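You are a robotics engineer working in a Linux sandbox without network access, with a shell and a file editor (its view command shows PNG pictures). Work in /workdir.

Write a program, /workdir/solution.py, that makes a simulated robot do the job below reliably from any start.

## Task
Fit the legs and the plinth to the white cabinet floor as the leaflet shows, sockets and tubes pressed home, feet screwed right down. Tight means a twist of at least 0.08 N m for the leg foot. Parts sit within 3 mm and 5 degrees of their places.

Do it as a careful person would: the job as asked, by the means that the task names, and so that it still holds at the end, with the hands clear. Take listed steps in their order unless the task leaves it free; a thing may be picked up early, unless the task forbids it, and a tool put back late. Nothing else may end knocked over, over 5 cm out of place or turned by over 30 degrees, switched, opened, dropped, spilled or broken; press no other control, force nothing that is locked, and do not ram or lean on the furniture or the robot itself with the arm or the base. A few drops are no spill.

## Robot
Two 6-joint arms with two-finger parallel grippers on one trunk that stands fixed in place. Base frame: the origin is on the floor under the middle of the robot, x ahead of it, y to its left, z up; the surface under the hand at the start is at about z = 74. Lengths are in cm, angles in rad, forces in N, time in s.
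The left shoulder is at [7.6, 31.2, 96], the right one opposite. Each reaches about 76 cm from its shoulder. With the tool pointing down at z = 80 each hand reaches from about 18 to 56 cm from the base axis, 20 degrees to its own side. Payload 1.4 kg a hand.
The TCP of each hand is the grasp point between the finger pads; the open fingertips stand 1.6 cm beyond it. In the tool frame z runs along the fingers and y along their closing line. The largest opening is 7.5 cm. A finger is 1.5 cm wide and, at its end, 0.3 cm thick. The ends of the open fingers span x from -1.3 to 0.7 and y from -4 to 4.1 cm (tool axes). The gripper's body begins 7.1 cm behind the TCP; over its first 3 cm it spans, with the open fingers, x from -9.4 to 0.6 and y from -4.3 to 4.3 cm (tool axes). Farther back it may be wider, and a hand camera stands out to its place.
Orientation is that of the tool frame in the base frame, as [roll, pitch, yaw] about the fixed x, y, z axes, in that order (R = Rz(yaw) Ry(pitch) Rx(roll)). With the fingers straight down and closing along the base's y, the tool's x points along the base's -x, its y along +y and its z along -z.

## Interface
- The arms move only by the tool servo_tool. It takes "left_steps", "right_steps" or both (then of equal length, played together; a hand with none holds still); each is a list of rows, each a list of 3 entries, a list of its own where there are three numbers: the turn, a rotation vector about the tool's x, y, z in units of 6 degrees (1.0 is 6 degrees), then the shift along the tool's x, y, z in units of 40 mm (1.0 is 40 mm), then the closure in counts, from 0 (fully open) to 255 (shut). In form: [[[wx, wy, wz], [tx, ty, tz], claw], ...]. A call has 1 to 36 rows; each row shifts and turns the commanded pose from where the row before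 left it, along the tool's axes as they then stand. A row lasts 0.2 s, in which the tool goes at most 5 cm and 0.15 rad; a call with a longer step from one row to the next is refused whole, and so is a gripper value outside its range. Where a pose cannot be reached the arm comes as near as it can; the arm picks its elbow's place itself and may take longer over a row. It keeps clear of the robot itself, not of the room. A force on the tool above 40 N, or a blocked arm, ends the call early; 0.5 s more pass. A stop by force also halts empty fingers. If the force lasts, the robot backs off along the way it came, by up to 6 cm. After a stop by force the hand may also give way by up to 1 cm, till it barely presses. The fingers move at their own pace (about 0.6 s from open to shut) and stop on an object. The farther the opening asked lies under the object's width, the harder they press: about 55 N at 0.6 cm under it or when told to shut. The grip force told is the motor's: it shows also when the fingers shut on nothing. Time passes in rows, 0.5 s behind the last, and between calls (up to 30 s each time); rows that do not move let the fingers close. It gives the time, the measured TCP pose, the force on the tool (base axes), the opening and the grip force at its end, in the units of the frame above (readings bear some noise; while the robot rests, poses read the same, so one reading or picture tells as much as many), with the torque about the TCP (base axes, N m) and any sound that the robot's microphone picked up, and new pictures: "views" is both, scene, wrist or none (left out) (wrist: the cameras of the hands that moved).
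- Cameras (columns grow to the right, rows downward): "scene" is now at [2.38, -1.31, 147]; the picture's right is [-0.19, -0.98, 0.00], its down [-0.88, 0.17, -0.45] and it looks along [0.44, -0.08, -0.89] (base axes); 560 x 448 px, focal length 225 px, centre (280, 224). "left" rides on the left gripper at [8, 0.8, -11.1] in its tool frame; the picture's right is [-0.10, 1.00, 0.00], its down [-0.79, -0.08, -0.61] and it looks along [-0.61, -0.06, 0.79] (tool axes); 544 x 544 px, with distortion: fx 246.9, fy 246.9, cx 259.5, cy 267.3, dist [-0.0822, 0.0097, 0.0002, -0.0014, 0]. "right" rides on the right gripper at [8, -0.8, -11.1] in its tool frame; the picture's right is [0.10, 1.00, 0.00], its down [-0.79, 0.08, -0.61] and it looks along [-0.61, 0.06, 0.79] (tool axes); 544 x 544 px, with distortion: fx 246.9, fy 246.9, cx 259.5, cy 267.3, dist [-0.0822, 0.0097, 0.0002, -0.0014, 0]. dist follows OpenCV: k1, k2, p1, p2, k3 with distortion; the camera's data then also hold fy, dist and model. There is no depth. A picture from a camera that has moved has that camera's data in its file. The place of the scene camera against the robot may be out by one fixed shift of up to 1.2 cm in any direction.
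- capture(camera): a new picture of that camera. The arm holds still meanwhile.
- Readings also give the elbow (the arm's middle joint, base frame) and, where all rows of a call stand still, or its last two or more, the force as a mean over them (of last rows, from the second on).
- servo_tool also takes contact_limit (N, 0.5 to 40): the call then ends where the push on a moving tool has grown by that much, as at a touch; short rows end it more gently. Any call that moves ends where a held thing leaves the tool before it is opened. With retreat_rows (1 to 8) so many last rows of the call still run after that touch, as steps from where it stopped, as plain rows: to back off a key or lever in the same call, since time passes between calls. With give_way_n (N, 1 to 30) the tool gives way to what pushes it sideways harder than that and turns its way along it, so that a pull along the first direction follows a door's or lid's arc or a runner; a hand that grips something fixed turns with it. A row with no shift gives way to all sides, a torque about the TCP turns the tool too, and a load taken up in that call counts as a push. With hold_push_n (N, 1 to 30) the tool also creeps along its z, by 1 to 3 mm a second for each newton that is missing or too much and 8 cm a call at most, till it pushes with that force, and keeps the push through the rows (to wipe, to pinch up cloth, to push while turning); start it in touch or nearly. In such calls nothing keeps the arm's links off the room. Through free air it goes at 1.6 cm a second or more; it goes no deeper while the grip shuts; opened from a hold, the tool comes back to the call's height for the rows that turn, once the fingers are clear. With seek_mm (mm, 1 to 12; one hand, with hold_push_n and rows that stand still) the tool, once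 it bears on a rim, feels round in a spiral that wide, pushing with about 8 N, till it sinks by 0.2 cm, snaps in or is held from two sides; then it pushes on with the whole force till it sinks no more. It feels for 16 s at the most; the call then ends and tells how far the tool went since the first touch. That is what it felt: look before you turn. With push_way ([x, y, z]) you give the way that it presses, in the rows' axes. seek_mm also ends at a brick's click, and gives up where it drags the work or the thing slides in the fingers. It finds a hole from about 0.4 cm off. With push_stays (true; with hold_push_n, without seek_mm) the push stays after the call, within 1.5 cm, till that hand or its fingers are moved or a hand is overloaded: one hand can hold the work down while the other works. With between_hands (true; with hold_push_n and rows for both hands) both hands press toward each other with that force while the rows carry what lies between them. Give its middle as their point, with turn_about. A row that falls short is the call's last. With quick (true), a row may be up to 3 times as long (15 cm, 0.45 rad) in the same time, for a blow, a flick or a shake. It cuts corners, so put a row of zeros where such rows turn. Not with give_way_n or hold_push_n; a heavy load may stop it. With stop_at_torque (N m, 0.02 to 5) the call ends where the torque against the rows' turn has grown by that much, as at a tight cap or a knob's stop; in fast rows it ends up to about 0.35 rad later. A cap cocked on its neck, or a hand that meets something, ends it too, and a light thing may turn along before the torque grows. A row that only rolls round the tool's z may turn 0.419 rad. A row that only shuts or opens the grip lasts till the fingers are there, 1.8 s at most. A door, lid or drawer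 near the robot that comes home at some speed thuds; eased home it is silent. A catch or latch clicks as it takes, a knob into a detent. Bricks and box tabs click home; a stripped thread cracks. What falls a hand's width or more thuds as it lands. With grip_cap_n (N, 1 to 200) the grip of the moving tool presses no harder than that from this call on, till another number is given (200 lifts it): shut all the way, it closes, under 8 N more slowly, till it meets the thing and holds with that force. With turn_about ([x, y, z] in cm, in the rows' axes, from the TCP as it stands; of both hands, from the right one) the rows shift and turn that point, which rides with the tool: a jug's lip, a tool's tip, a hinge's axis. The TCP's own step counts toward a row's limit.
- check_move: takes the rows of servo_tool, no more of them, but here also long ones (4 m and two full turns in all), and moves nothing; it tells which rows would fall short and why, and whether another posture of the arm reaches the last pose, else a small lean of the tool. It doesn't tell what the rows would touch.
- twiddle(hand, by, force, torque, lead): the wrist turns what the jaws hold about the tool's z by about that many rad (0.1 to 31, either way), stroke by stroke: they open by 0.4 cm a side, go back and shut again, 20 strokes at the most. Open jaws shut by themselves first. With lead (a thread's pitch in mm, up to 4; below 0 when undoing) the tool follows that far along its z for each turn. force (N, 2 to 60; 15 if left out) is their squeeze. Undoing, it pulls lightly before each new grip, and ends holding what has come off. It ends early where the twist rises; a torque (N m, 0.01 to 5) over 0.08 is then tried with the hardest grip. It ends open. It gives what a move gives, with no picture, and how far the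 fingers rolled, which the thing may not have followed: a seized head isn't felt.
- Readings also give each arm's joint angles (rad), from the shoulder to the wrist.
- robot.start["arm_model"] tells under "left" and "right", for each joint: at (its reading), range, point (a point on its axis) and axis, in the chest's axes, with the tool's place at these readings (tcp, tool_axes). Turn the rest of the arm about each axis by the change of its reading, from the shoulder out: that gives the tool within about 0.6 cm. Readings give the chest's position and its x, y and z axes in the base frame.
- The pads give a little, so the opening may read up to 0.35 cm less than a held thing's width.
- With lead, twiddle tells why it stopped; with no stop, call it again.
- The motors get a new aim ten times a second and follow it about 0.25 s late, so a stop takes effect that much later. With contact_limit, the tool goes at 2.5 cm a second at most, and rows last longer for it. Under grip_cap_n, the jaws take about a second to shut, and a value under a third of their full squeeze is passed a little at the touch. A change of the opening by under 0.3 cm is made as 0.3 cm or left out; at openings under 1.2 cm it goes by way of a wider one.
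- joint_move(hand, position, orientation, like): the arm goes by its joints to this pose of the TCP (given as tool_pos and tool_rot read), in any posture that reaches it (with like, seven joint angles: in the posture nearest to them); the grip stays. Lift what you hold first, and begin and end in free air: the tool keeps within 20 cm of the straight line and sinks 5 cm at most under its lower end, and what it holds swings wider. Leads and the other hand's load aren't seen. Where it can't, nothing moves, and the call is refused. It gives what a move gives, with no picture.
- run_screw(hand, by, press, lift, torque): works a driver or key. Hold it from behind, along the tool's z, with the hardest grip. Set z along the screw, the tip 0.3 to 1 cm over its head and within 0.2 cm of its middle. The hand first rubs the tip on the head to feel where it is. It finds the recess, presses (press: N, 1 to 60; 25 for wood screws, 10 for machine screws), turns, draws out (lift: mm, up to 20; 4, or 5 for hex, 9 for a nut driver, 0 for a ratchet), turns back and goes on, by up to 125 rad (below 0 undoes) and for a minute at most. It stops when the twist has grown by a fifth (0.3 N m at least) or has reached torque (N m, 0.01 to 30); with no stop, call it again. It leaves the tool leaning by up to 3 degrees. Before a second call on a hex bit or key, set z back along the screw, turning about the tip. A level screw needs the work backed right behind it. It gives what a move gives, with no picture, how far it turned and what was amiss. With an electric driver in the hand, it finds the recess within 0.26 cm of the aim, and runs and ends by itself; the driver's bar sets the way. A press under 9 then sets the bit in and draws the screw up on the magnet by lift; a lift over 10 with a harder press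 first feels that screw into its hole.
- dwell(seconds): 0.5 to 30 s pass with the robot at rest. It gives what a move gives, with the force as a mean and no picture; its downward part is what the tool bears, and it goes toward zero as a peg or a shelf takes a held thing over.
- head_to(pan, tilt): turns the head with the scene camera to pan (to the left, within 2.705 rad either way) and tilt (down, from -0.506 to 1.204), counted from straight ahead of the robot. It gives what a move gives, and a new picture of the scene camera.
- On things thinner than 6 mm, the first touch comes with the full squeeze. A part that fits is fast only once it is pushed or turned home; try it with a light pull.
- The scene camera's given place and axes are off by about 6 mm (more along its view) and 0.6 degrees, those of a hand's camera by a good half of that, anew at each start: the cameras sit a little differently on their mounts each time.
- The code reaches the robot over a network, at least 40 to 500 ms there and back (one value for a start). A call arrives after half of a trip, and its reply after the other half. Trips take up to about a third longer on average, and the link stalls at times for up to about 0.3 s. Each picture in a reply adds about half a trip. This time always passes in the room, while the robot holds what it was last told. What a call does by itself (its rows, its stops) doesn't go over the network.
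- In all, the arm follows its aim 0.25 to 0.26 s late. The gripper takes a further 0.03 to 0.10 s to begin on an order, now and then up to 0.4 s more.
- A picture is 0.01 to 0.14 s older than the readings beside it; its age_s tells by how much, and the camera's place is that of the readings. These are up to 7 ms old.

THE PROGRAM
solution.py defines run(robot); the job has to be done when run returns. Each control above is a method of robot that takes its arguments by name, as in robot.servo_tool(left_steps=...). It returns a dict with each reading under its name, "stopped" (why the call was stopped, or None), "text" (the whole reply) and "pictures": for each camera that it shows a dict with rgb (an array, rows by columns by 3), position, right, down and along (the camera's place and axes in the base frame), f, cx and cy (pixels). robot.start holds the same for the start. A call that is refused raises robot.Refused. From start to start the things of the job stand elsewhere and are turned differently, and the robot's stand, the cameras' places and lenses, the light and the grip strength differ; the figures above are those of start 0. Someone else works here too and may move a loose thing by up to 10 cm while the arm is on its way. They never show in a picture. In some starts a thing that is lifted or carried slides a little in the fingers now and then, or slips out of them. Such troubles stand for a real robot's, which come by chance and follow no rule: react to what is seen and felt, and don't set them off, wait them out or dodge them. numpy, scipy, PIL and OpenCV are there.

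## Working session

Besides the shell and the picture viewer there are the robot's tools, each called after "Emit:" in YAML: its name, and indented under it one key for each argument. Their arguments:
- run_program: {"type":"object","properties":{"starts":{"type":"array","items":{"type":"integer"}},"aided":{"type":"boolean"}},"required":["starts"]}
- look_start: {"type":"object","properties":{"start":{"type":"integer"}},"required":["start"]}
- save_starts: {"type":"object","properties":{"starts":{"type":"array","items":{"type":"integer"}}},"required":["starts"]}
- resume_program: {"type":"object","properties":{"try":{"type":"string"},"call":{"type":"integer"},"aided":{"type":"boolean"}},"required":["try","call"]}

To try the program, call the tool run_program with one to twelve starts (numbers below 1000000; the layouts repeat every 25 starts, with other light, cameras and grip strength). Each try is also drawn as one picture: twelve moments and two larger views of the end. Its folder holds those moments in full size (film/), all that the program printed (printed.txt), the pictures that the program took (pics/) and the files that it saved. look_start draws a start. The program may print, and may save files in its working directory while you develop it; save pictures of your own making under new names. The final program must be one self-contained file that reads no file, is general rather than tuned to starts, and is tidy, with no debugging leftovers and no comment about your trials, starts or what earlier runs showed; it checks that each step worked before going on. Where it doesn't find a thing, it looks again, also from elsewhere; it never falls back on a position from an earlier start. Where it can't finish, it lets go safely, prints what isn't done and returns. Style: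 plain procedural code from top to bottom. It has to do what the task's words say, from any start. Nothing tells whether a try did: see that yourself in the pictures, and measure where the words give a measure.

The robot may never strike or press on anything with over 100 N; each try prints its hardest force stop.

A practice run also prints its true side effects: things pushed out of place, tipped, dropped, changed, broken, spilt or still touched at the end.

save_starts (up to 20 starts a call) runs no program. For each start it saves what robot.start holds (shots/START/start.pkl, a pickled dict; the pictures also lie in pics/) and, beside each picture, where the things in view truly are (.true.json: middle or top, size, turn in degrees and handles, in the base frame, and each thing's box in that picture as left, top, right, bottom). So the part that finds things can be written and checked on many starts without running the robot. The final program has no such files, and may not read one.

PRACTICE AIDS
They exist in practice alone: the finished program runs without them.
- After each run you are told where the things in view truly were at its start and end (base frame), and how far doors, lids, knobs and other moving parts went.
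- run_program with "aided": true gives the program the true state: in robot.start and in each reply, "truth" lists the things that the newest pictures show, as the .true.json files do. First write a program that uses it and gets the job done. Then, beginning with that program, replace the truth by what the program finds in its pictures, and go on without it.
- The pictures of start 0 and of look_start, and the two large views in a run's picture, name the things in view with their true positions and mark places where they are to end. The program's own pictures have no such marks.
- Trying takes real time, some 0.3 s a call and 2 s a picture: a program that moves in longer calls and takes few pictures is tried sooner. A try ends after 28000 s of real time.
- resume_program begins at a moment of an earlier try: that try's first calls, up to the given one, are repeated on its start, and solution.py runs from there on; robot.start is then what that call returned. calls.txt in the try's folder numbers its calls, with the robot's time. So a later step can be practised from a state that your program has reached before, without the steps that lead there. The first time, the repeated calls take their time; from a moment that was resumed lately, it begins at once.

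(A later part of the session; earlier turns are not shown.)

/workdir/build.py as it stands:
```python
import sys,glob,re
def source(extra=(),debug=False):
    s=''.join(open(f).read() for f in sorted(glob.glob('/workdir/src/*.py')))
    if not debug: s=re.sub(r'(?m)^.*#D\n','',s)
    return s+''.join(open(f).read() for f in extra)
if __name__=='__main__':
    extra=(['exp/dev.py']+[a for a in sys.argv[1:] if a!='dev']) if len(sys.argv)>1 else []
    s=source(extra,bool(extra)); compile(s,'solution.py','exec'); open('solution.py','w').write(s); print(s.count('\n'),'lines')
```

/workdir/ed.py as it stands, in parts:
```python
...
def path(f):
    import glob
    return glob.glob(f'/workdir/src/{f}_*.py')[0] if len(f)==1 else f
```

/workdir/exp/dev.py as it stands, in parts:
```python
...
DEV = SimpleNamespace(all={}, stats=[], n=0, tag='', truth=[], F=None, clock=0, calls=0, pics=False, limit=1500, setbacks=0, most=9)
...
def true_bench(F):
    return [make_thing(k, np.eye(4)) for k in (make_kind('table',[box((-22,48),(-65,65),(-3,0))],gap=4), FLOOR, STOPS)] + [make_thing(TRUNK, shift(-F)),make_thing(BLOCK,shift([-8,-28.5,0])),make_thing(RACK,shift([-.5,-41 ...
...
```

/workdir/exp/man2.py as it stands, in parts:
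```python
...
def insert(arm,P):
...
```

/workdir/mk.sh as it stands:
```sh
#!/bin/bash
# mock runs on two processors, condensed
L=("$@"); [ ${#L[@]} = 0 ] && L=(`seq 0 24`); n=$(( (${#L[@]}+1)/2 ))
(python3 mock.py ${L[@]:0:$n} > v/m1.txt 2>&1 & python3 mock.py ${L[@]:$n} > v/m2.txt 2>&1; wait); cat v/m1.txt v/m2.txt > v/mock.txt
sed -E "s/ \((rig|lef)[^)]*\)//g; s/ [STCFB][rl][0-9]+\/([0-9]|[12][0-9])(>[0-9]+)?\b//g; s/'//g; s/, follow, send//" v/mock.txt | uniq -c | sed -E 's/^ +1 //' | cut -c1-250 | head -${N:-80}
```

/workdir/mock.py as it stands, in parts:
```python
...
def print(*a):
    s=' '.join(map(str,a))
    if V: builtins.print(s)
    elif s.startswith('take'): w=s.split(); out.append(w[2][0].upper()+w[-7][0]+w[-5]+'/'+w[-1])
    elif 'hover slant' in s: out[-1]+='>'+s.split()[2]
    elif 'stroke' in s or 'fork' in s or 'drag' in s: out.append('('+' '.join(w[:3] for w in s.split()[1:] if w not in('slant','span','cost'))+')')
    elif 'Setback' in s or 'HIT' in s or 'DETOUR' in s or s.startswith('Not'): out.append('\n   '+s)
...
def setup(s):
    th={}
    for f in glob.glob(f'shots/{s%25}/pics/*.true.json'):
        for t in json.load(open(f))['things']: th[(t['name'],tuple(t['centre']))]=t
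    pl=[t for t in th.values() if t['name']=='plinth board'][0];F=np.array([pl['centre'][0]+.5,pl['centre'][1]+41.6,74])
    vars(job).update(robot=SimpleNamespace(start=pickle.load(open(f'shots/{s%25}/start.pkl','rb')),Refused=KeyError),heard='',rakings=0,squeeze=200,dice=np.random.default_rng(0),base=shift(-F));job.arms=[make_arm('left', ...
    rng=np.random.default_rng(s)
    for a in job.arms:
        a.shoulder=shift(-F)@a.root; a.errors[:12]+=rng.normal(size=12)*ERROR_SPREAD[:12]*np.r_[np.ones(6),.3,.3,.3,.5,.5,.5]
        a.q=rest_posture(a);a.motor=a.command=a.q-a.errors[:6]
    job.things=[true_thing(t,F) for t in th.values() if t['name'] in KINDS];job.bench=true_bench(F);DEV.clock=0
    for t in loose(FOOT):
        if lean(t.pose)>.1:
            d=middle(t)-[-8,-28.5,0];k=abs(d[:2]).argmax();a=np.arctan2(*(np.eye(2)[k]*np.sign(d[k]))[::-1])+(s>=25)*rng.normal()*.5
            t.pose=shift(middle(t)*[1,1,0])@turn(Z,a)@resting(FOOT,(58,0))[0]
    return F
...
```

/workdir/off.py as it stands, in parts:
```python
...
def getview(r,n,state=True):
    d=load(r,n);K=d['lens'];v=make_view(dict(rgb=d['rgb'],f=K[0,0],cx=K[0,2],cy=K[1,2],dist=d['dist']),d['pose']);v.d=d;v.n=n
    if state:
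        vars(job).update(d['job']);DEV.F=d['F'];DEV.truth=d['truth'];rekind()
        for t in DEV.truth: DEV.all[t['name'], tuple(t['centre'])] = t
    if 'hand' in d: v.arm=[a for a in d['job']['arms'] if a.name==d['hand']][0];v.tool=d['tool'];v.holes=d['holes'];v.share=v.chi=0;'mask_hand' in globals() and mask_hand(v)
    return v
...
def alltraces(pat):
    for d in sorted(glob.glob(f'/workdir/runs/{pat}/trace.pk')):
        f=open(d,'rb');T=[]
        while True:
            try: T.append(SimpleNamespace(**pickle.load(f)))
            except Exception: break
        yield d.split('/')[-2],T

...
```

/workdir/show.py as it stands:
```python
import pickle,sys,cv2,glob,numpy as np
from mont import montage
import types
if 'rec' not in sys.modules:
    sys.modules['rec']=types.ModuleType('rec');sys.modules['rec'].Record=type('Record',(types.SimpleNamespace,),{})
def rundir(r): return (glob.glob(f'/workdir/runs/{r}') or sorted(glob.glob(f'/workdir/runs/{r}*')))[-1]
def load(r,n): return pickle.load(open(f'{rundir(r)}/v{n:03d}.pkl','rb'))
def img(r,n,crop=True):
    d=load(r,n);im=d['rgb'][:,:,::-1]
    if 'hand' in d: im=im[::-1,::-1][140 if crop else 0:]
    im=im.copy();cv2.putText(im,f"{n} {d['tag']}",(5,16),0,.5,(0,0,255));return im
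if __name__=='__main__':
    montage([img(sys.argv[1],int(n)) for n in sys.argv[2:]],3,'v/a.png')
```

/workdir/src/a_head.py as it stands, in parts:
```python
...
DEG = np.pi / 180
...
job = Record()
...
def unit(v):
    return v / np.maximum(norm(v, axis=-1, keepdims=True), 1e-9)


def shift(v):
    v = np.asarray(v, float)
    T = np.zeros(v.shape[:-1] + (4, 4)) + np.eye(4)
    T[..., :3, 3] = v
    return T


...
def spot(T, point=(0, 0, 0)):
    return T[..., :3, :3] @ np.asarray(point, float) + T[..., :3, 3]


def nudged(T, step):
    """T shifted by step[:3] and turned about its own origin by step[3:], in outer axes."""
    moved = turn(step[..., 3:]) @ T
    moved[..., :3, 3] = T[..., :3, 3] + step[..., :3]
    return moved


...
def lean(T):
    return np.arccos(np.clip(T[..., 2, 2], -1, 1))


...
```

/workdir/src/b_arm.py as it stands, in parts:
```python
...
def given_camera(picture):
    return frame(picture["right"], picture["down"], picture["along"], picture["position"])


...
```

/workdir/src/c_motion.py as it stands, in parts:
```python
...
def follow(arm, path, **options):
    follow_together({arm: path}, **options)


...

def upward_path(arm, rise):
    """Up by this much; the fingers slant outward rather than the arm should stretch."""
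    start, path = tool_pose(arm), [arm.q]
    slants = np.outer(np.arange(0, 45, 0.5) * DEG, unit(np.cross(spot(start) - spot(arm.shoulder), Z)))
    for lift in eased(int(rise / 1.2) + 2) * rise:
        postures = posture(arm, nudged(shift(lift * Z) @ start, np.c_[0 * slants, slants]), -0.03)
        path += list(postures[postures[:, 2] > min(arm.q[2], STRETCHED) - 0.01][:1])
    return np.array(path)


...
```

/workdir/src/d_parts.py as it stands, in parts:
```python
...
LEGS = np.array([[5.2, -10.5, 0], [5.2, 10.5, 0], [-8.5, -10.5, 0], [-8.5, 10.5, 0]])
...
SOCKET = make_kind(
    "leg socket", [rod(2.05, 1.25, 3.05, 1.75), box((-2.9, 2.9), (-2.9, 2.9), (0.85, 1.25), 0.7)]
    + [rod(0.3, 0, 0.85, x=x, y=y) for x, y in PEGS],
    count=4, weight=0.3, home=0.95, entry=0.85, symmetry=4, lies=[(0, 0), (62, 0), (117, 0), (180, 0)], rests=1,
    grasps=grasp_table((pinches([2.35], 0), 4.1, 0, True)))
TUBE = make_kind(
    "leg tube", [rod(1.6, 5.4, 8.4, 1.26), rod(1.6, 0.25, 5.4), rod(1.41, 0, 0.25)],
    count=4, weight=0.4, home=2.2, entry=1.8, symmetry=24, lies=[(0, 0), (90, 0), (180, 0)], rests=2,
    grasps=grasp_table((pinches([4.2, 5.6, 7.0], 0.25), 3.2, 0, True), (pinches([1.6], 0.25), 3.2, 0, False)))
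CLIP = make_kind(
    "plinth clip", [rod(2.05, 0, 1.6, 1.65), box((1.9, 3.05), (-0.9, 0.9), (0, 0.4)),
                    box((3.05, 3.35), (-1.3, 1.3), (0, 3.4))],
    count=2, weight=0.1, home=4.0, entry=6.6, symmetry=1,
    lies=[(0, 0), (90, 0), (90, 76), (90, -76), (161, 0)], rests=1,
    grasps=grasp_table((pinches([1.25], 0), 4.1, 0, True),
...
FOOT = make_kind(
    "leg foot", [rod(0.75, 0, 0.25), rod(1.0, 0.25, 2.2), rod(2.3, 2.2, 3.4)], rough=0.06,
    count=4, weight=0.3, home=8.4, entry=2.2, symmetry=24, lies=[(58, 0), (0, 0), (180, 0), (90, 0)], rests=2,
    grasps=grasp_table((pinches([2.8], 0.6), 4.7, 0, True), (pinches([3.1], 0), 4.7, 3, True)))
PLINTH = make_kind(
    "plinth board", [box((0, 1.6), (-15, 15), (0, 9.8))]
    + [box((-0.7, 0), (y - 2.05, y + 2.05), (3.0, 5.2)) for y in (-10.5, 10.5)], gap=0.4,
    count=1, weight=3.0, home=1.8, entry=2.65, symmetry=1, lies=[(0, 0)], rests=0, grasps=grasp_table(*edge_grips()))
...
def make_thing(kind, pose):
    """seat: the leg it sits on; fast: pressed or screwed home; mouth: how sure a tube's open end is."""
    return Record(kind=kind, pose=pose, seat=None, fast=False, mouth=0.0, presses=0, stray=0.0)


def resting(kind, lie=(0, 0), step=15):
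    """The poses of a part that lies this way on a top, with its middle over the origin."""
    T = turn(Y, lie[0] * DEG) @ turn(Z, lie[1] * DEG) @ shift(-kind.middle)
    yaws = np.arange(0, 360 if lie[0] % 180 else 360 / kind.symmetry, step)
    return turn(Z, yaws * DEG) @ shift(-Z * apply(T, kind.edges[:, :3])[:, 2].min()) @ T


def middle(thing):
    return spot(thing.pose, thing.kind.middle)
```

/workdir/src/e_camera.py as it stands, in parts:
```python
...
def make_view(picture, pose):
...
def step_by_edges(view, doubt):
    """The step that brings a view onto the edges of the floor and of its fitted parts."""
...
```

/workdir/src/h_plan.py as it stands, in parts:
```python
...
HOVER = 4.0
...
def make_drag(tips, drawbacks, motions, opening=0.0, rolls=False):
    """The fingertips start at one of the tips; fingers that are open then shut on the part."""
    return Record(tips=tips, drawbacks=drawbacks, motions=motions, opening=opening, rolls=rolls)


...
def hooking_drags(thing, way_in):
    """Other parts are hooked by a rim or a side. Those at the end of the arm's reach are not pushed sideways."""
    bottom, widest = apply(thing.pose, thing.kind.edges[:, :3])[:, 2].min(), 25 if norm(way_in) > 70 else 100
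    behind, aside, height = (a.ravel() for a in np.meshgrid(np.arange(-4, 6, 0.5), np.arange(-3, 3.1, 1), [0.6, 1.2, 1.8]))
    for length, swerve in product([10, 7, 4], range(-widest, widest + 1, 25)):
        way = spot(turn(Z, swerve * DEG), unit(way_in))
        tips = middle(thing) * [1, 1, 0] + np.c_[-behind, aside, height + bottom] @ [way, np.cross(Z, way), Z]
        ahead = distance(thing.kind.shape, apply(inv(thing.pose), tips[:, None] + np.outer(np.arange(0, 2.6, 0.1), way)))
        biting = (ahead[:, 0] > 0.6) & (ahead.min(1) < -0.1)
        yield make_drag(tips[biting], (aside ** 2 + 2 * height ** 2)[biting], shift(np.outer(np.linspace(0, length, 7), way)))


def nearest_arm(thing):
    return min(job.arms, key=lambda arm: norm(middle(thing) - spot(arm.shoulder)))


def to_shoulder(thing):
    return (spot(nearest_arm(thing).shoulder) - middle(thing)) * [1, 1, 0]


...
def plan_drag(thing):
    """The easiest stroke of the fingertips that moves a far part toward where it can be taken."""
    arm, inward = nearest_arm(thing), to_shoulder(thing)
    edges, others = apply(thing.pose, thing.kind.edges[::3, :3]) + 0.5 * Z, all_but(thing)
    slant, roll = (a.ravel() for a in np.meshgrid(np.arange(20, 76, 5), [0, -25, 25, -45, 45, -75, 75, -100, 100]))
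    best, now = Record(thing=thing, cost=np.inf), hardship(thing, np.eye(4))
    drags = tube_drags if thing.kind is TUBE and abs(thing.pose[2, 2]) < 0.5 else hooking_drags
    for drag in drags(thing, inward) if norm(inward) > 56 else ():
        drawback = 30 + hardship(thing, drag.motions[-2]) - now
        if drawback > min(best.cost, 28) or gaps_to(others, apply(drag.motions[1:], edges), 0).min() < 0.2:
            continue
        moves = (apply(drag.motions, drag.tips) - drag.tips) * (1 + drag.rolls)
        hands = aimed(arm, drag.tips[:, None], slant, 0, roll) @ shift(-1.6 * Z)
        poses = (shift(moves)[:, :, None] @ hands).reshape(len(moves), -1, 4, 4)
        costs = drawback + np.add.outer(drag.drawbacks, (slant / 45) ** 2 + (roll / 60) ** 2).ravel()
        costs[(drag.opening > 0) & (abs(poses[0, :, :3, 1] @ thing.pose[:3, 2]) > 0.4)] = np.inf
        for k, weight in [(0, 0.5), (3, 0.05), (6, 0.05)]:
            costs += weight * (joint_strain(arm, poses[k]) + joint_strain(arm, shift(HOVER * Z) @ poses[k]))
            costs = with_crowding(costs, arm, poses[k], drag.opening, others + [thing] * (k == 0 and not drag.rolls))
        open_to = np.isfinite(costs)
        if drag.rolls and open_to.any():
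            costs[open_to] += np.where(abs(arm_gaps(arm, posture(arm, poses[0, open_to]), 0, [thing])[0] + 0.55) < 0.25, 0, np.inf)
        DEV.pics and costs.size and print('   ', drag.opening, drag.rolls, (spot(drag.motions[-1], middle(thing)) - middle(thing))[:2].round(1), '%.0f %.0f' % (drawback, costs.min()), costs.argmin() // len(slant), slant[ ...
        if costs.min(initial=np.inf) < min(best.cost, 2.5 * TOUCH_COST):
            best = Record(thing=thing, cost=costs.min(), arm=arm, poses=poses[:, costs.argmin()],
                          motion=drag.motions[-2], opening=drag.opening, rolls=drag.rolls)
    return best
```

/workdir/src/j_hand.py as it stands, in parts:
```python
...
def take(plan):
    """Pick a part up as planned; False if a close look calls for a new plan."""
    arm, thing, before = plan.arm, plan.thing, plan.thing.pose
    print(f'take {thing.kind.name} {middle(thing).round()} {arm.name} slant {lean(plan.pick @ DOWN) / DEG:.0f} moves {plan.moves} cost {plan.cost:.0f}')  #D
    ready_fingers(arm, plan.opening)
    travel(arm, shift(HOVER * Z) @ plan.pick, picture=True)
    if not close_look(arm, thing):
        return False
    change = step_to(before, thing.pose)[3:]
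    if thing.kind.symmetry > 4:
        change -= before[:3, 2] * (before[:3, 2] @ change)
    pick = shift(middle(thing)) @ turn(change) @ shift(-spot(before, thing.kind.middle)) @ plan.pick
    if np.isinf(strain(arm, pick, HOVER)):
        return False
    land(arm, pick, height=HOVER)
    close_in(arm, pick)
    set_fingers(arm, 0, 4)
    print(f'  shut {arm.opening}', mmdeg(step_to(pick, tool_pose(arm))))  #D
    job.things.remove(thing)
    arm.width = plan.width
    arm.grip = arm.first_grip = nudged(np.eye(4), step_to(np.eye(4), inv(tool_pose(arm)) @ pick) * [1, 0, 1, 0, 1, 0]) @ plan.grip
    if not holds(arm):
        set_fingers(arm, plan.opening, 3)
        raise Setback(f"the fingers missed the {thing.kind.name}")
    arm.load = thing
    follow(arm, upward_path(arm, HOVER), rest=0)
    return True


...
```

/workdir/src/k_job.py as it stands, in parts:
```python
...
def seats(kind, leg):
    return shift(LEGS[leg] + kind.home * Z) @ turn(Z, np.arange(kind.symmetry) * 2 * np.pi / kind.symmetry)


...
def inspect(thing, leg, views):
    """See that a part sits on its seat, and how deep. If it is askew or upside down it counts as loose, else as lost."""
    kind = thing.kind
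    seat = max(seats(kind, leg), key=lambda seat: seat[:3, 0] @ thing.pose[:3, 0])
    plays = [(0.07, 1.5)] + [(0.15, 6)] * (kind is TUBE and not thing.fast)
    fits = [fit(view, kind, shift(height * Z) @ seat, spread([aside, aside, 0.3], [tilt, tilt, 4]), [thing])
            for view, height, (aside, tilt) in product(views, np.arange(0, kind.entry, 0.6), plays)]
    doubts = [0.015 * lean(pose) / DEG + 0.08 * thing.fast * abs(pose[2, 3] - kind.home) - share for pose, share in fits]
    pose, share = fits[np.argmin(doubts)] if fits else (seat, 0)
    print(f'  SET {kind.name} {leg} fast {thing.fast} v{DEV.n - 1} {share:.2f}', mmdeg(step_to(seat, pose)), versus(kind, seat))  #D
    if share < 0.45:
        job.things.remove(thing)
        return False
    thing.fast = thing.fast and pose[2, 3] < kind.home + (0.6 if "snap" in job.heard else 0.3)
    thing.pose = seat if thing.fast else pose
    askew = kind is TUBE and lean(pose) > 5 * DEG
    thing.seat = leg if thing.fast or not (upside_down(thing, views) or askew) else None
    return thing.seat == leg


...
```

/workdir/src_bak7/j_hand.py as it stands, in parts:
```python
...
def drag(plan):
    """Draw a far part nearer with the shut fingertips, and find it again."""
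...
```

View /workdir/v/a.png

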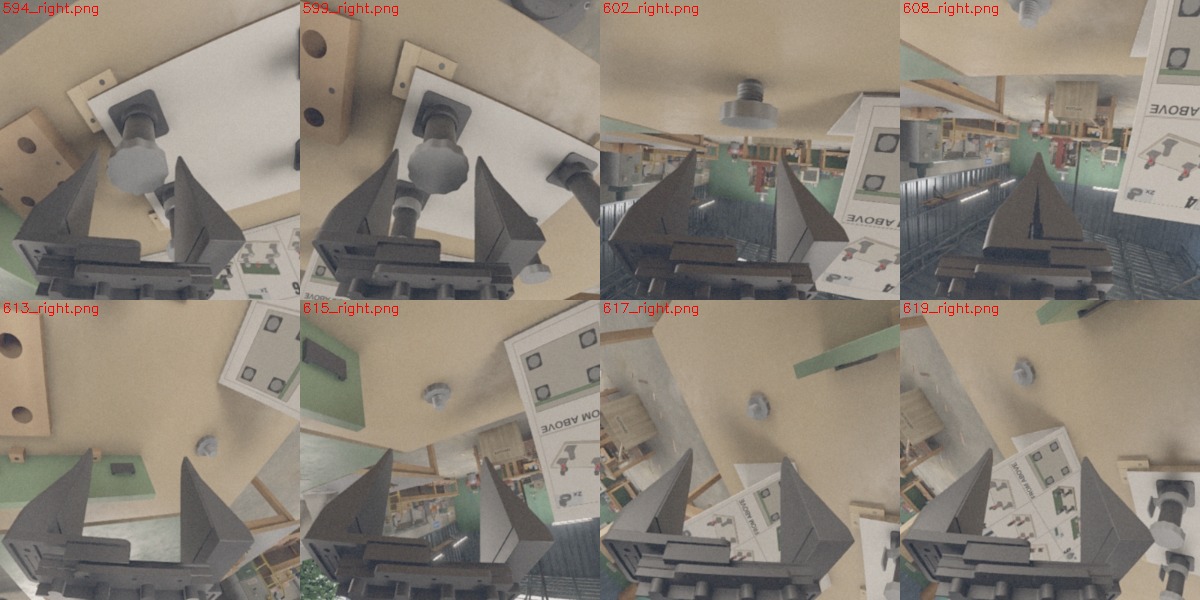

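```bash
cd /workdir; cat > /tmp/p.py <<'E'
import sys; sys.path.insert(0,'/workdir'); from ed import *
sub('k',"[(0.15, 6)] * (kind is TUBE and not thing.fast)","[(0.15, 6 if kind is TUBE else 10)] * (kind in (TUBE, FOOT) and not thing.fast)")
sub('k',"""    doubts = [0.015 * lean(pose) / DEG + 0.08 * thing.fast * abs(pose[2, 3] - kind.home) - share for pose, share in fits]
""","""    doubts = [0.015 * lean(pose) / DEG + 0.08 * thing.fast * abs(pose[2, 3] - kind.home) - share + (share < 0.45)
              for pose, share in fits]
""")
sub('k',"askew = kind is TUBE and lean(pose) > 5 * DEG","askew = lean(pose) > 5 * DEG and (kind is TUBE or (kind is FOOT and pose[2, 3] > FOOT.home + 1.0))")
sub('h','''    """Other parts are hooked by a rim or a side. Those at the end of the arm's reach are not pushed sideways."""''','''    """Other parts are hooked by a rim or a side, or pinched. Those at the end of the arm's reach go straight in."""''')
sub('h',"""        yield make_drag(tips[biting], (aside ** 2 + 2 * height ** 2)[biting], shift(np.outer(np.linspace(0, length, 7), way)))
""","""        yield make_drag(tips[biting], (aside ** 2 + 2 * height ** 2)[biting], shift(np.outer(np.linspace(0, length, 7), way)))
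    short, height = (a.ravel() for a in np.meshgrid(np.arange(-0.4, 2, 0.4), [1.0, 1.5, 2.0]))
    tips = middle(thing) * [1, 1, 0] + np.c_[short, height + bottom] @ [unit(way_in), Z]
    for length in (8, 4):
        yield make_drag(tips, 10 + 10 * (short + 0.4) ** 2 + height ** 2, shift(np.outer(np.linspace(0, length, 7), unit(way_in))), 7.2)
""")
sub('h',"""        costs[(drag.opening > 0) & (abs(poses[0, :, :3, 1] @ thing.pose[:3, 2]) > 0.4)] = np.inf
""","""        costs[(drag.opening > 0) & (abs(poses[0, :, :3, 1] @ (thing.pose[:3, 2] if thing.kind is TUBE else Z)) > 0.4)] = np.inf
""")
E
python3 /tmp/p.py
cat > /tmp/q.py <<'E'
import sys; sys.path.insert(0,'/workdir')
from off import *
v=getview('034_start50',113)
job.things=[t for t in job.things if t.kind is not FOOT or t.seat is not None]
arm=job.arms[1];sh=spot(arm.shoulder);d=unit((np.array([28.2,-38,0])-sh)*[1,1,0])
for kind,lie in [(FOOT,(58,0)),(FOOT,(0,0)),(CLIP,CLIP.lies[0]),(SOCKET,SOCKET.lies[0])]:
  for r in (69,71,72,73,74,75):
    out=[]
    for P in resting(kind,lie,90)[:4]:
        t=make_thing(kind,shift(sh*[1,1,0]+r*d)@P);job.things.append(t)
        p=plan_drag(t);job.things.pop()
        out.append('-' if np.isinf(p.cost) else '%.0f%s%+.1f'%(p.cost,'P' if p.opening else 'h',(spot(p.poses[0],[0,0,1.6])-middle(t))@d))
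    print(kind.name,lie,r,*out)
E
python3 /tmp/q.py 2>&1| cut -c1-230
```

```text
Traceback (most recent call last):
  File "/tmp/q.py", line 3, in <module>
    v=getview('034_start50',113)
  File "/workdir/off.py", line 7, in getview
    d=load(r,n);K=d['lens'];v=make_view(dict(rgb=d['rgb'],f=K[0,0],cx=K[0,2],cy=K[1,2],dist=d['dist']),d['pose']);v.d=d;v.n=n
  File "/workdir/show.py", line 7, in load
    def load(r,n): return pickle.load(open(f'{rundir(r)}/v{n:03d}.pkl','rb'))
                                      ~~~~^^^^^^^^^^^^^^^^^^^^^^^^^^^^^^^^^^
FileNotFoundError: [Errno 2] No such file or directory: '/workdir/runs/034_start50/v113.pkl'
```

```bash
cd /workdir; cat > /tmp/q2.py <<'E'
import sys; sys.path.insert(0,'/workdir')
from off import *
import json
v0=getview('034_start50',113)
F=np.array([44.5,-14,74]);job.bench=true_bench(F);DEV.F=None
for n in ('582_right','588_left','590_left'):
    job.things=[]
    for k in (SOCKET,TUBE):
        for l in range(4): t=make_thing(k,seats(k,l)[0]);t.seat=l;t.fast=True;job.things.append(t)
    R='runs/037_start106/pics/'+n;j=json.load(open(R+'.json'));rgb=cv2.imread(R+'.png')[:,:,::-1].copy()
    v=make_view(dict(rgb=rgb,**{k:j[k] for k in ('f','cx','cy','dist')}),shift(-F)@given_camera(j))
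    P0=v.pose;best=(0,P0);rng=np.random.default_rng(0)
    for k in range(40):
        v.pose=nudged(P0,rng.normal(size=6)*np.r_[[.5]*3,[2*DEG]*3]*(k>0))
        for s in (1,.4):
            st,_=step_by_edges(v,np.diag(np.r_[[.4*s]*3,[1.5*s*DEG]*3]**2));v.pose=nudged(v.pose,st)
        if v.share>best[0]: best=(v.share,v.pose)
    v.pose=best[1];print(n,'share %.2f'%best[0])
    t=make_thing(FOOT,seats(FOOT,3)[0]);job.things.append(t);job.heard=''
    leg=int(norm(LEGS[:,:2]-[-8.5,10.5],axis=1).argmin());t.pose=seats(FOOT,leg)[0]
    print(inspect(t,leg,[v]),t.seat,t in job.things,middle(t)+F)
E
python3 /tmp/q2.py 2>&1| cut -c1-230
```

```text
Traceback (most recent call last):
  File "/tmp/q2.py", line 4, in <module>
    v0=getview('034_start50',113)
  File "/workdir/off.py", line 7, in getview
    d=load(r,n);K=d['lens'];v=make_view(dict(rgb=d['rgb'],f=K[0,0],cx=K[0,2],cy=K[1,2],dist=d['dist']),d['pose']);v.d=d;v.n=n
  File "/workdir/show.py", line 7, in load
    def load(r,n): return pickle.load(open(f'{rundir(r)}/v{n:03d}.pkl','rb'))
                                      ~~~~^^^^^^^^^^^^^^^^^^^^^^^^^^^^^^^^^^
FileNotFoundError: [Errno 2] No such file or directory: '/workdir/runs/034_start50/v113.pkl'
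```

```bash
cd /workdir; for d in runs/0{28,32,33,34,36}_*; do echo -n "$(basename $d):$(ls $d | grep -c pkl) "; done; df -h /workdir | tail -1; du -sh runs; ls runs/034_start50 | grep pkl | tail -3; ls runs/028_start0 | grep pkl | tail -3
```

```text
028_start0:152 028_start1:141 028_start12:159 028_start16:211 028_start18:154 028_start20:237 028_start3:172 028_start9:158 032_start11:161 032_start14:17 032_start15:150 032_start17:148 032_start19:242 032_start21:140 032_start23:88 032_start5:160 032_start6:134 032_start8:138 033_start12:126 033_start14:142 033_start17:140 033_start20:146 033_start24:158 033_start36:123 033_start48:131 033_start9:108 034_start32:47 034_start50:41 034_start51:61 034_start52:112 034_start53:118 034_start57:30 034_start60:54 034_start66:132 034_start68:52 034_start72:115 036_start32:146 /dev/vda        252G   19G   63G  24% /
17G	runs
v151.pkl
v152.pkl
v153.pkl
v149.pkl
v150.pkl
v151.pkl
```

```bash
cd /workdir; sed -i "s/getview('034_start50',113)/getview('028_start0',111)/" /tmp/q.py /tmp/q2.py; python3 /tmp/q.py 2>&1| cut -c1-230; python3 /tmp/q2.py 2>&1| cut -c1-230
```

```text
Traceback (most recent call last):
  File "/tmp/q.py", line 11, in <module>
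    p=plan_drag(t);job.things.pop()
  File "<string>", line 1548, in plan_drag
  File "<string>", line 1466, in hardship
  File "<string>", line 1383, in with_crowding
  File "<string>", line 1375, in crowding
  File "<string>", line 1244, in berths
AttributeError: 'Record' object has no attribute 'berth'
582_right share 0.73
  SET leg foot 3 fast False v-1 0.54 [-0.2 -0.6 14.1 | -14.4 -2.7 0.2] 
False None True [35.9  -3.13 85.45]
588_left share 0.53
  SET leg foot 3 fast False v-1 0.21 [-0.5 -0.2 22.7 | 0.9 -0.9 -0.0] 
False None False [36.  -3.5 84.1]
590_left share 0.62
  SET leg foot 3 fast False v-1 0.44 [0.6 7.8 9.1 | -11.6 -6.8 0.6] 
False None False [36.  -3.5 84.1]
```

```bash
cd /workdir; sed -i "s/getview('028_start0',111)/getview('036_start32',188)/; s/^job.things=.*/job.things=[t for t in job.things if t.seat is not None];job.bench=job.bench[:4]/; s/\[28.2,-38,0\]/[23.2,-38,0]/" /tmp/q.py; python3 /tmp/q.py 2>&1| cut -c1-230
```

```text
leg foot (58, 0) 69 19h+1.2 26h+2.7 25h+2.6 7h+2.7
leg foot (58, 0) 71 4h+3.7 21h+2.7 29P+0.4 6h+2.3
leg foot (58, 0) 72 4h+3.7 21h+2.7 22P+0.0 9h+2.3
leg foot (58, 0) 73 26P-0.8 20h+2.3 27P-0.8 19h+1.8
leg foot (58, 0) 74 51P-1.6 70P-1.6 52P-1.6 19h+1.4
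leg foot (58, 0) 75 - - 83h+1.0 95h+1.0
leg foot (0, 0) 69 29P+0.4
leg foot (0, 0) 71 27P+0.4
leg foot (0, 0) 72 15P+0.0
leg foot (0, 0) 73 26P-0.8
leg foot (0, 0) 74 51P-1.6
leg foot (0, 0) 75 -
plinth clip (0, 0) 69 21h+0.0 19h+1.0 19h+2.9 17h+0.5
plinth clip (0, 0) 71 1h+0.0 10h+1.0 10h+3.2 1h+0.5
plinth clip (0, 0) 72 -2h+0.0 -3h+1.0 19P+0.0 -2h+0.5
plinth clip (0, 0) 73 -4h+0.0 -5h+1.0 30P-0.8 -4h+0.5
plinth clip (0, 0) 74 -6h+0.0 52P-1.6 55P-1.6 -5h+0.5
plinth clip (0, 0) 75 63h+0.0 71h+0.5 82h-1.3 65h+0.5
leg socket (0, 0) 69 27h+1.8
leg socket (0, 0) 71 19h+1.0
leg socket (0, 0) 72 21P+0.0
leg socket (0, 0) 73 32P-0.8
leg socket (0, 0) 74 56P-1.6
leg socket (0, 0) 75 -
```

```bash
cd /workdir; cat > /tmp/q.py <<'E'
import sys; sys.path.insert(0,'/workdir')
from off import *
v=getview('036_start32',188)
job.things=[t for t in job.things if t.seat is not None or t.kind is PLINTH]
for a in job.arms: a.shoulder=shift(5*X)@a.shoulder
print([(b.kind.name,spot(b.pose)) for b in job.bench[4:]])
out=[]
for P in resting(FOOT,(58,0),30):
    t=make_thing(FOOT,shift([28.2,-38,0])@P);job.things.append(t)
    p=plan_drag(t);job.things.pop();d=-unit(to_shoulder(t))
    out.append('-' if np.isinf(p.cost) else '%.0f%s%+.1f'%(p.cost,'P' if p.opening else 'h',(spot(p.poses[0],[0,0,1.6])-middle(t))@d))
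print(norm(to_shoulder(t)),*out)
E
python3 /tmp/q.py 2>&1| cut -c1-330; (./mk.sh 0 7 19 9 2>&1 | cut -c1-200 | tail -12); python3 build.py dev
```

```text
[('block', array([ -8. , -28.2,   0. ])), ('leaflet', array([ 20.52, -10.06,   0.  ])), ('rack', array([ -0.18, -41.25,   0.  ]))]
76.11931350135455 - - - - - - - - - - - -
0 [ 49.5 -14. ]  Tl45/30 19s/1297
7 [ 54.5 -14. ]  (leg tub [20 24. 2.] by [-4 3.] tur -46 60 ope 0.0 20) () Tl50/30 (leg tub [24 33. 2.] by [-4 -2. tur 0 65 ope 0.0 32) () (leg tub [22 33. 2.] by [-5 -1. tur 49 55 ope 0.0 19) () (pli
19 [ 54.5 -14. ]  (leg tub [24 44. 2.] by [-4 2.] tur -40 55 ope 0.0 26) () (pli cli [ 25. -24 2.] by [-9 -3. tur 0 60 ope 0.0 76) () Cr50/36 24s/1387
9 [ 39.5 -14. ]  25s/1258
2722 lines
```

```bash
cd /workdir; cat > slips.py <<'E'
import glob,re,sys,numpy as np
rows=[]
for f in sorted(glob.glob('runs/0[2-9]*/log.txt')):
    if int(f[5:8])<28: continue
    L=open(f).read().split('\n');take=None
    for i,l in enumerate(L):
        m=re.search(r'take (\w+ \w+) \[(.*?)\] (\w+) slant (\d+) moves (\d) cost (\d+)',l)
        if m: take=m
        s=re.search(r'  shut ([\d.]+) \[(\S+) (\S+) (\S+) \|',l)
        if s and take and 'end' not in l:
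            nxt=' '.join(x for x in L[i+1:i+4]);nxt=nxt.split('in hand')[0]
            bad='Setback' in nxt or 'left the tool' in nxt
            r=np.array(s.groups()[1:],float)
            rows.append((f[5:-8],int(l.split()[0]),take[1],take[2],int(take[4]),int(take[6]),float(s[1]),r,bad,re.sub(r'\s+',' ',nxt)[:100]))
print(len(rows),'picks')
for r in rows:
    if r[8]: print(*r[:8],r[9])
for lo,hi in[(0,25),(25,42),(42,49),(49,90)]:
    S=[r for r in rows if lo<=r[4]<hi];print(lo,hi,len(S),sum(r[8] for r in S),np.percentile([np.linalg.norm(r[7]) for r in S],[50,90,100]).round(1))
E
python3 slips.py | cut -c1-220
```

```text
762 picks
028_start9 157 leg tube 12. 24.  4. 35 9 0.0 [-0.3 -0.6  2.5]  158 463 Setback with leg tube 1: the fingers missed the leg tube 167 493 closer [[10, 28, 2]] 171 5
029_start10 641 leg foot -18. -12.   2. 25 8 0.0 [ 6.8  3.7 37. ]  642 1633 Setback with leg foot 4: the fingers missed the leg foot 651 1662 SURVEY v104 [0, 0, 0, 1,
029_start10 660 leg foot -18. -12.   2. 5 9 0.0 [ 9.9  4.2 30.9]  661 1679 Setback with leg foot 4: the fingers missed the leg foot 671 1718 SURVEY v108 [0, 0, 0, 1,
029_start10 681 leg foot -18. -12.   2. 5 9 0.0 [ 8.7  2.7 49. ]  682 1744 Setback with leg foot 4: the fingers missed the leg foot 690 1763 SURVEY v112 [0, 0, 0, 1,
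029_start10 721 leg foot -18. -12.   2. 30 10 0.0 [11.   7.3 52.2]  722 1852 Setback with leg foot 4: the fingers missed the leg foot 731 1880 SURVEY v124 [0, 0, 0, 1,
029_start10 740 leg foot -18. -12.   2. 10 10 0.0 [ 1.7  2.2 36.4]  741 1899 Setback with leg foot 4: the fingers missed the leg foot 750 1927 SURVEY v128 [0, 0, 0, 1,
029_start13 433 leg foot -18. -15.   2. 20 10 0.0 [ 4.3 -0.3 31.7]  434 1257 Setback with leg foot 3: the fingers missed the leg foot 436 1261 clear by 1 [0.72 1.02] 4
029_start13 545 leg foot -8.  0.  3. 53 10 0.0 [15.9 -4.2 58. ]  546 1580 Setback with leg foot 4: the fingers missed the leg foot 558 1620 SURVEY v109 [0, 0, 0, 1,
029_start22 124 leg tube  8. 24.  2. 40 11 3.13 [ 1.2 -0.6  0.3]  125 398 STOP 6 stopped in row 6 (right hand): the held thing left the tool 126 399 Setback with leg
032_start15 554 leg foot -17. -25.   2. 15 17 0.0 [ 5.7  2.1 23.3]  555 1639 Setback with leg foot 4: the fingers missed the leg foot 561 1656 SURVEY v107 [0, 0, 0, 1,
032_start17 573 leg tube -8. -0.  3. 45 11 0.0 [15.2 -2.4 50.3]  574 2049 Setback with leg tube 3: the fingers missed the leg tube 576 2054 STOP 9 stopped in row 6 
032_start21 251 leg tube -8.  0.  3. 40 11 3.1 [-0.3  0.2  0.2]  254 681 STOP 34 stopped in row 5 (right hand): the held thing left the tool 255 682 Setback with le
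033_start20 213 leg tube 23. 33.  2. 50 25 3.13 [-1.6 -0.9 -1.8]  214 628 STOP 6 stopped in row 6 (left hand): the held thing left the tool 215 629 Setback with leg 
034_start53 213 leg tube -8.  0.  3. 50 11 3.08 [ 0.1 -0.4 -0.5]  214 559 STOP 6 stopped in row 6 (right hand): the held thing left the tool 215 560 Setback with leg
034_start66 116 leg socket  3. 21.  2. 25 11 5.74 [-0.2  0.3 -2.7]  117 384 Setback with leg socket 4: the fingers missed the leg socket 125 405 closer [[-4, 33, 2]] 1
034_start72 162 leg tube 10. 35.  2. 45 11 3.1 [0.5 0.1 0.2]  163 454 STOP 6 stopped in row 6 (left hand): the held thing left the tool 164 455 Setback with leg 
034_start72 251 leg tube -2.  0.  3. 50 11 3.14 [0.7 0.6 0.7]  252 673 STOP 6 stopped in row 6 (left hand): the held thing left the tool 253 674 Setback with leg 
036_start32 591 leg tube 13. 33.  2. 50 26 3.11 [-2.4  0.9 -4.9]  592 1669 STOP 6 stopped in row 6 (left hand): the held thing left the tool 593 1670 Setback with le
0 25 331 5 [ 1.6  3.6 49.8]
25 42 288 6 [ 1.7  3.6 53.8]
42 49 87 2 [ 1.8  4.1 52.6]
49 90 56 5 [ 1.9  4.8 60.3]
```

```bash
cd /workdir; cat > /tmp/q.py <<'E'
import sys; sys.path.insert(0,'/workdir')
from off import *
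for r,c in [('034_start72',162),('034_start72',251),('034_start53',213),('033_start20',213),('032_start21',251),('036_start32',591)]:
    T=dict(alltraces(r))[r];print(r)
    for t in T:
        if c<=t.call<=c+(3 if r=='032_start21' else 1):
            tip=spot(t.tool);F=[np.array(x['centre'])+[.5,41.6,0] for u in T[:30] for x in (u.truth or []) if x['name']=='plinth board'][0]*[1,1,0]+74*Z
            tr=sorted([(round(norm(np.array(x['centre'])-F-tip),1),(np.array(x['centre'])-F).round(1),x['yaw'],x['tilt']) for x in (t.truth or []) if x['name']=='leg tube'],key=lambda a:a[0])
            print('  ',t.call,len(t.commands),t.by[-3],tip,t.tool[:3,2],t.opening,t.grip,t.force,tr[:1])
    print('    ',re.sub(r'\s+',' ',[t for t in T if t.call>=c and 'left the tool' in t.text][0].text)[:0])
E
python3 /tmp/q.py 2>&1| cut -c1-230; grep -h -A3 "left the tool" runs/03[2-6]*/log.txt | grep -c Setback; grep -h "slipped in" runs/0[23]*/log.txt | wc -l
```

```text
Traceback (most recent call last):
  File "/tmp/q.py", line 4, in <module>
    T=dict(alltraces(r))[r];print(r)
      ~~~~~~~~~~~~~~~~~~^^^
KeyError: '034_start72'
6
0
```

```bash
cd /workdir; sed -i "s/T=dict(alltraces(r))\[r\];print(r)/T=dict(alltraces(r)).get(r);print(r)\n    if not T: continue/; s/^    print('    ',re.sub.*//" /tmp/q.py; sed -i "s/F=\[np.array.*/F=np.array({'034_start72':[39.5,-14,74],'034_start53':[44.5,-14,74],'033_start20':[49.5,-9,74],'032_start21':[44.5,-14,74],'036_start32':[54.5,-14,74]}[r])/" /tmp/q.py; sed -i 's/tip=spot(t.tool);F=/tip=spot(t.tool);F=/' /tmp/q.py; python3 /tmp/q.py 2>&1| cut -c1-230
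```

```text
034_start72
034_start72
034_start53
033_start20
032_start21
036_start32
   591 4 take [11.37 36.23  1.33] [ 0.41 -0.64 -0.65] 3.11 52.4 [-14.4, 0.9, 3.6] [(np.float64(3.2), array([13.1, 33.5,  1.6]), 35.0, 90)]
   592 6 take [11.36 36.22  5.67] [ 0.42 -0.64 -0.64] 0.0 30.8 [-3.4, -1.3, 0.6] [(np.float64(5.8), array([15.2, 34.6,  1.6]), 29.0, 90)]
```

```bash
cd /workdir; cat > /tmp/p.py <<'E'
import sys; sys.path.insert(0,'/workdir'); from ed import *
sub('c','def upward_path(arm, rise):','def upward_path(arm, rise, way=Z):')
sub('c','nudged(shift(lift * Z) @ start, np.c_[0 * slants, slants])','nudged(shift(lift * way) @ start, np.c_[0 * slants, slants])')
sub('j','''    arm.load = thing
    follow(arm, upward_path(arm, HOVER), rest=0)
''','''    arm.load = thing
    backward = -pick[:3, 2] * [1, 1, 0] * (norm(to_shoulder(thing)) > 62)
    follow(arm, upward_path(arm, HOVER, Z + backward), rest=0)
''')
sub('j','''"""Pick a part up as planned; False if a close look calls for a new plan."""''','''"""Pick a part up as planned; False if a close look calls for a new plan.

    A far part is drawn nearer as it is lifted, so that it stays in reach if it falls.
    """''')
E
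python3 /tmp/p.py; ./mk.sh 0 20 2>&1 | cut -c1-200; python3 build.py dev
```

```text
0 [ 49.5 -14. ]  Tl45/30 20s/1297
20 [49.5 -9. ]  Tl45/32>45 (pli cli [ 19. -17 2.] by [ -2. -10 tur 0 40 ope 0.0 17) () 26s/1345
2726 lines
```

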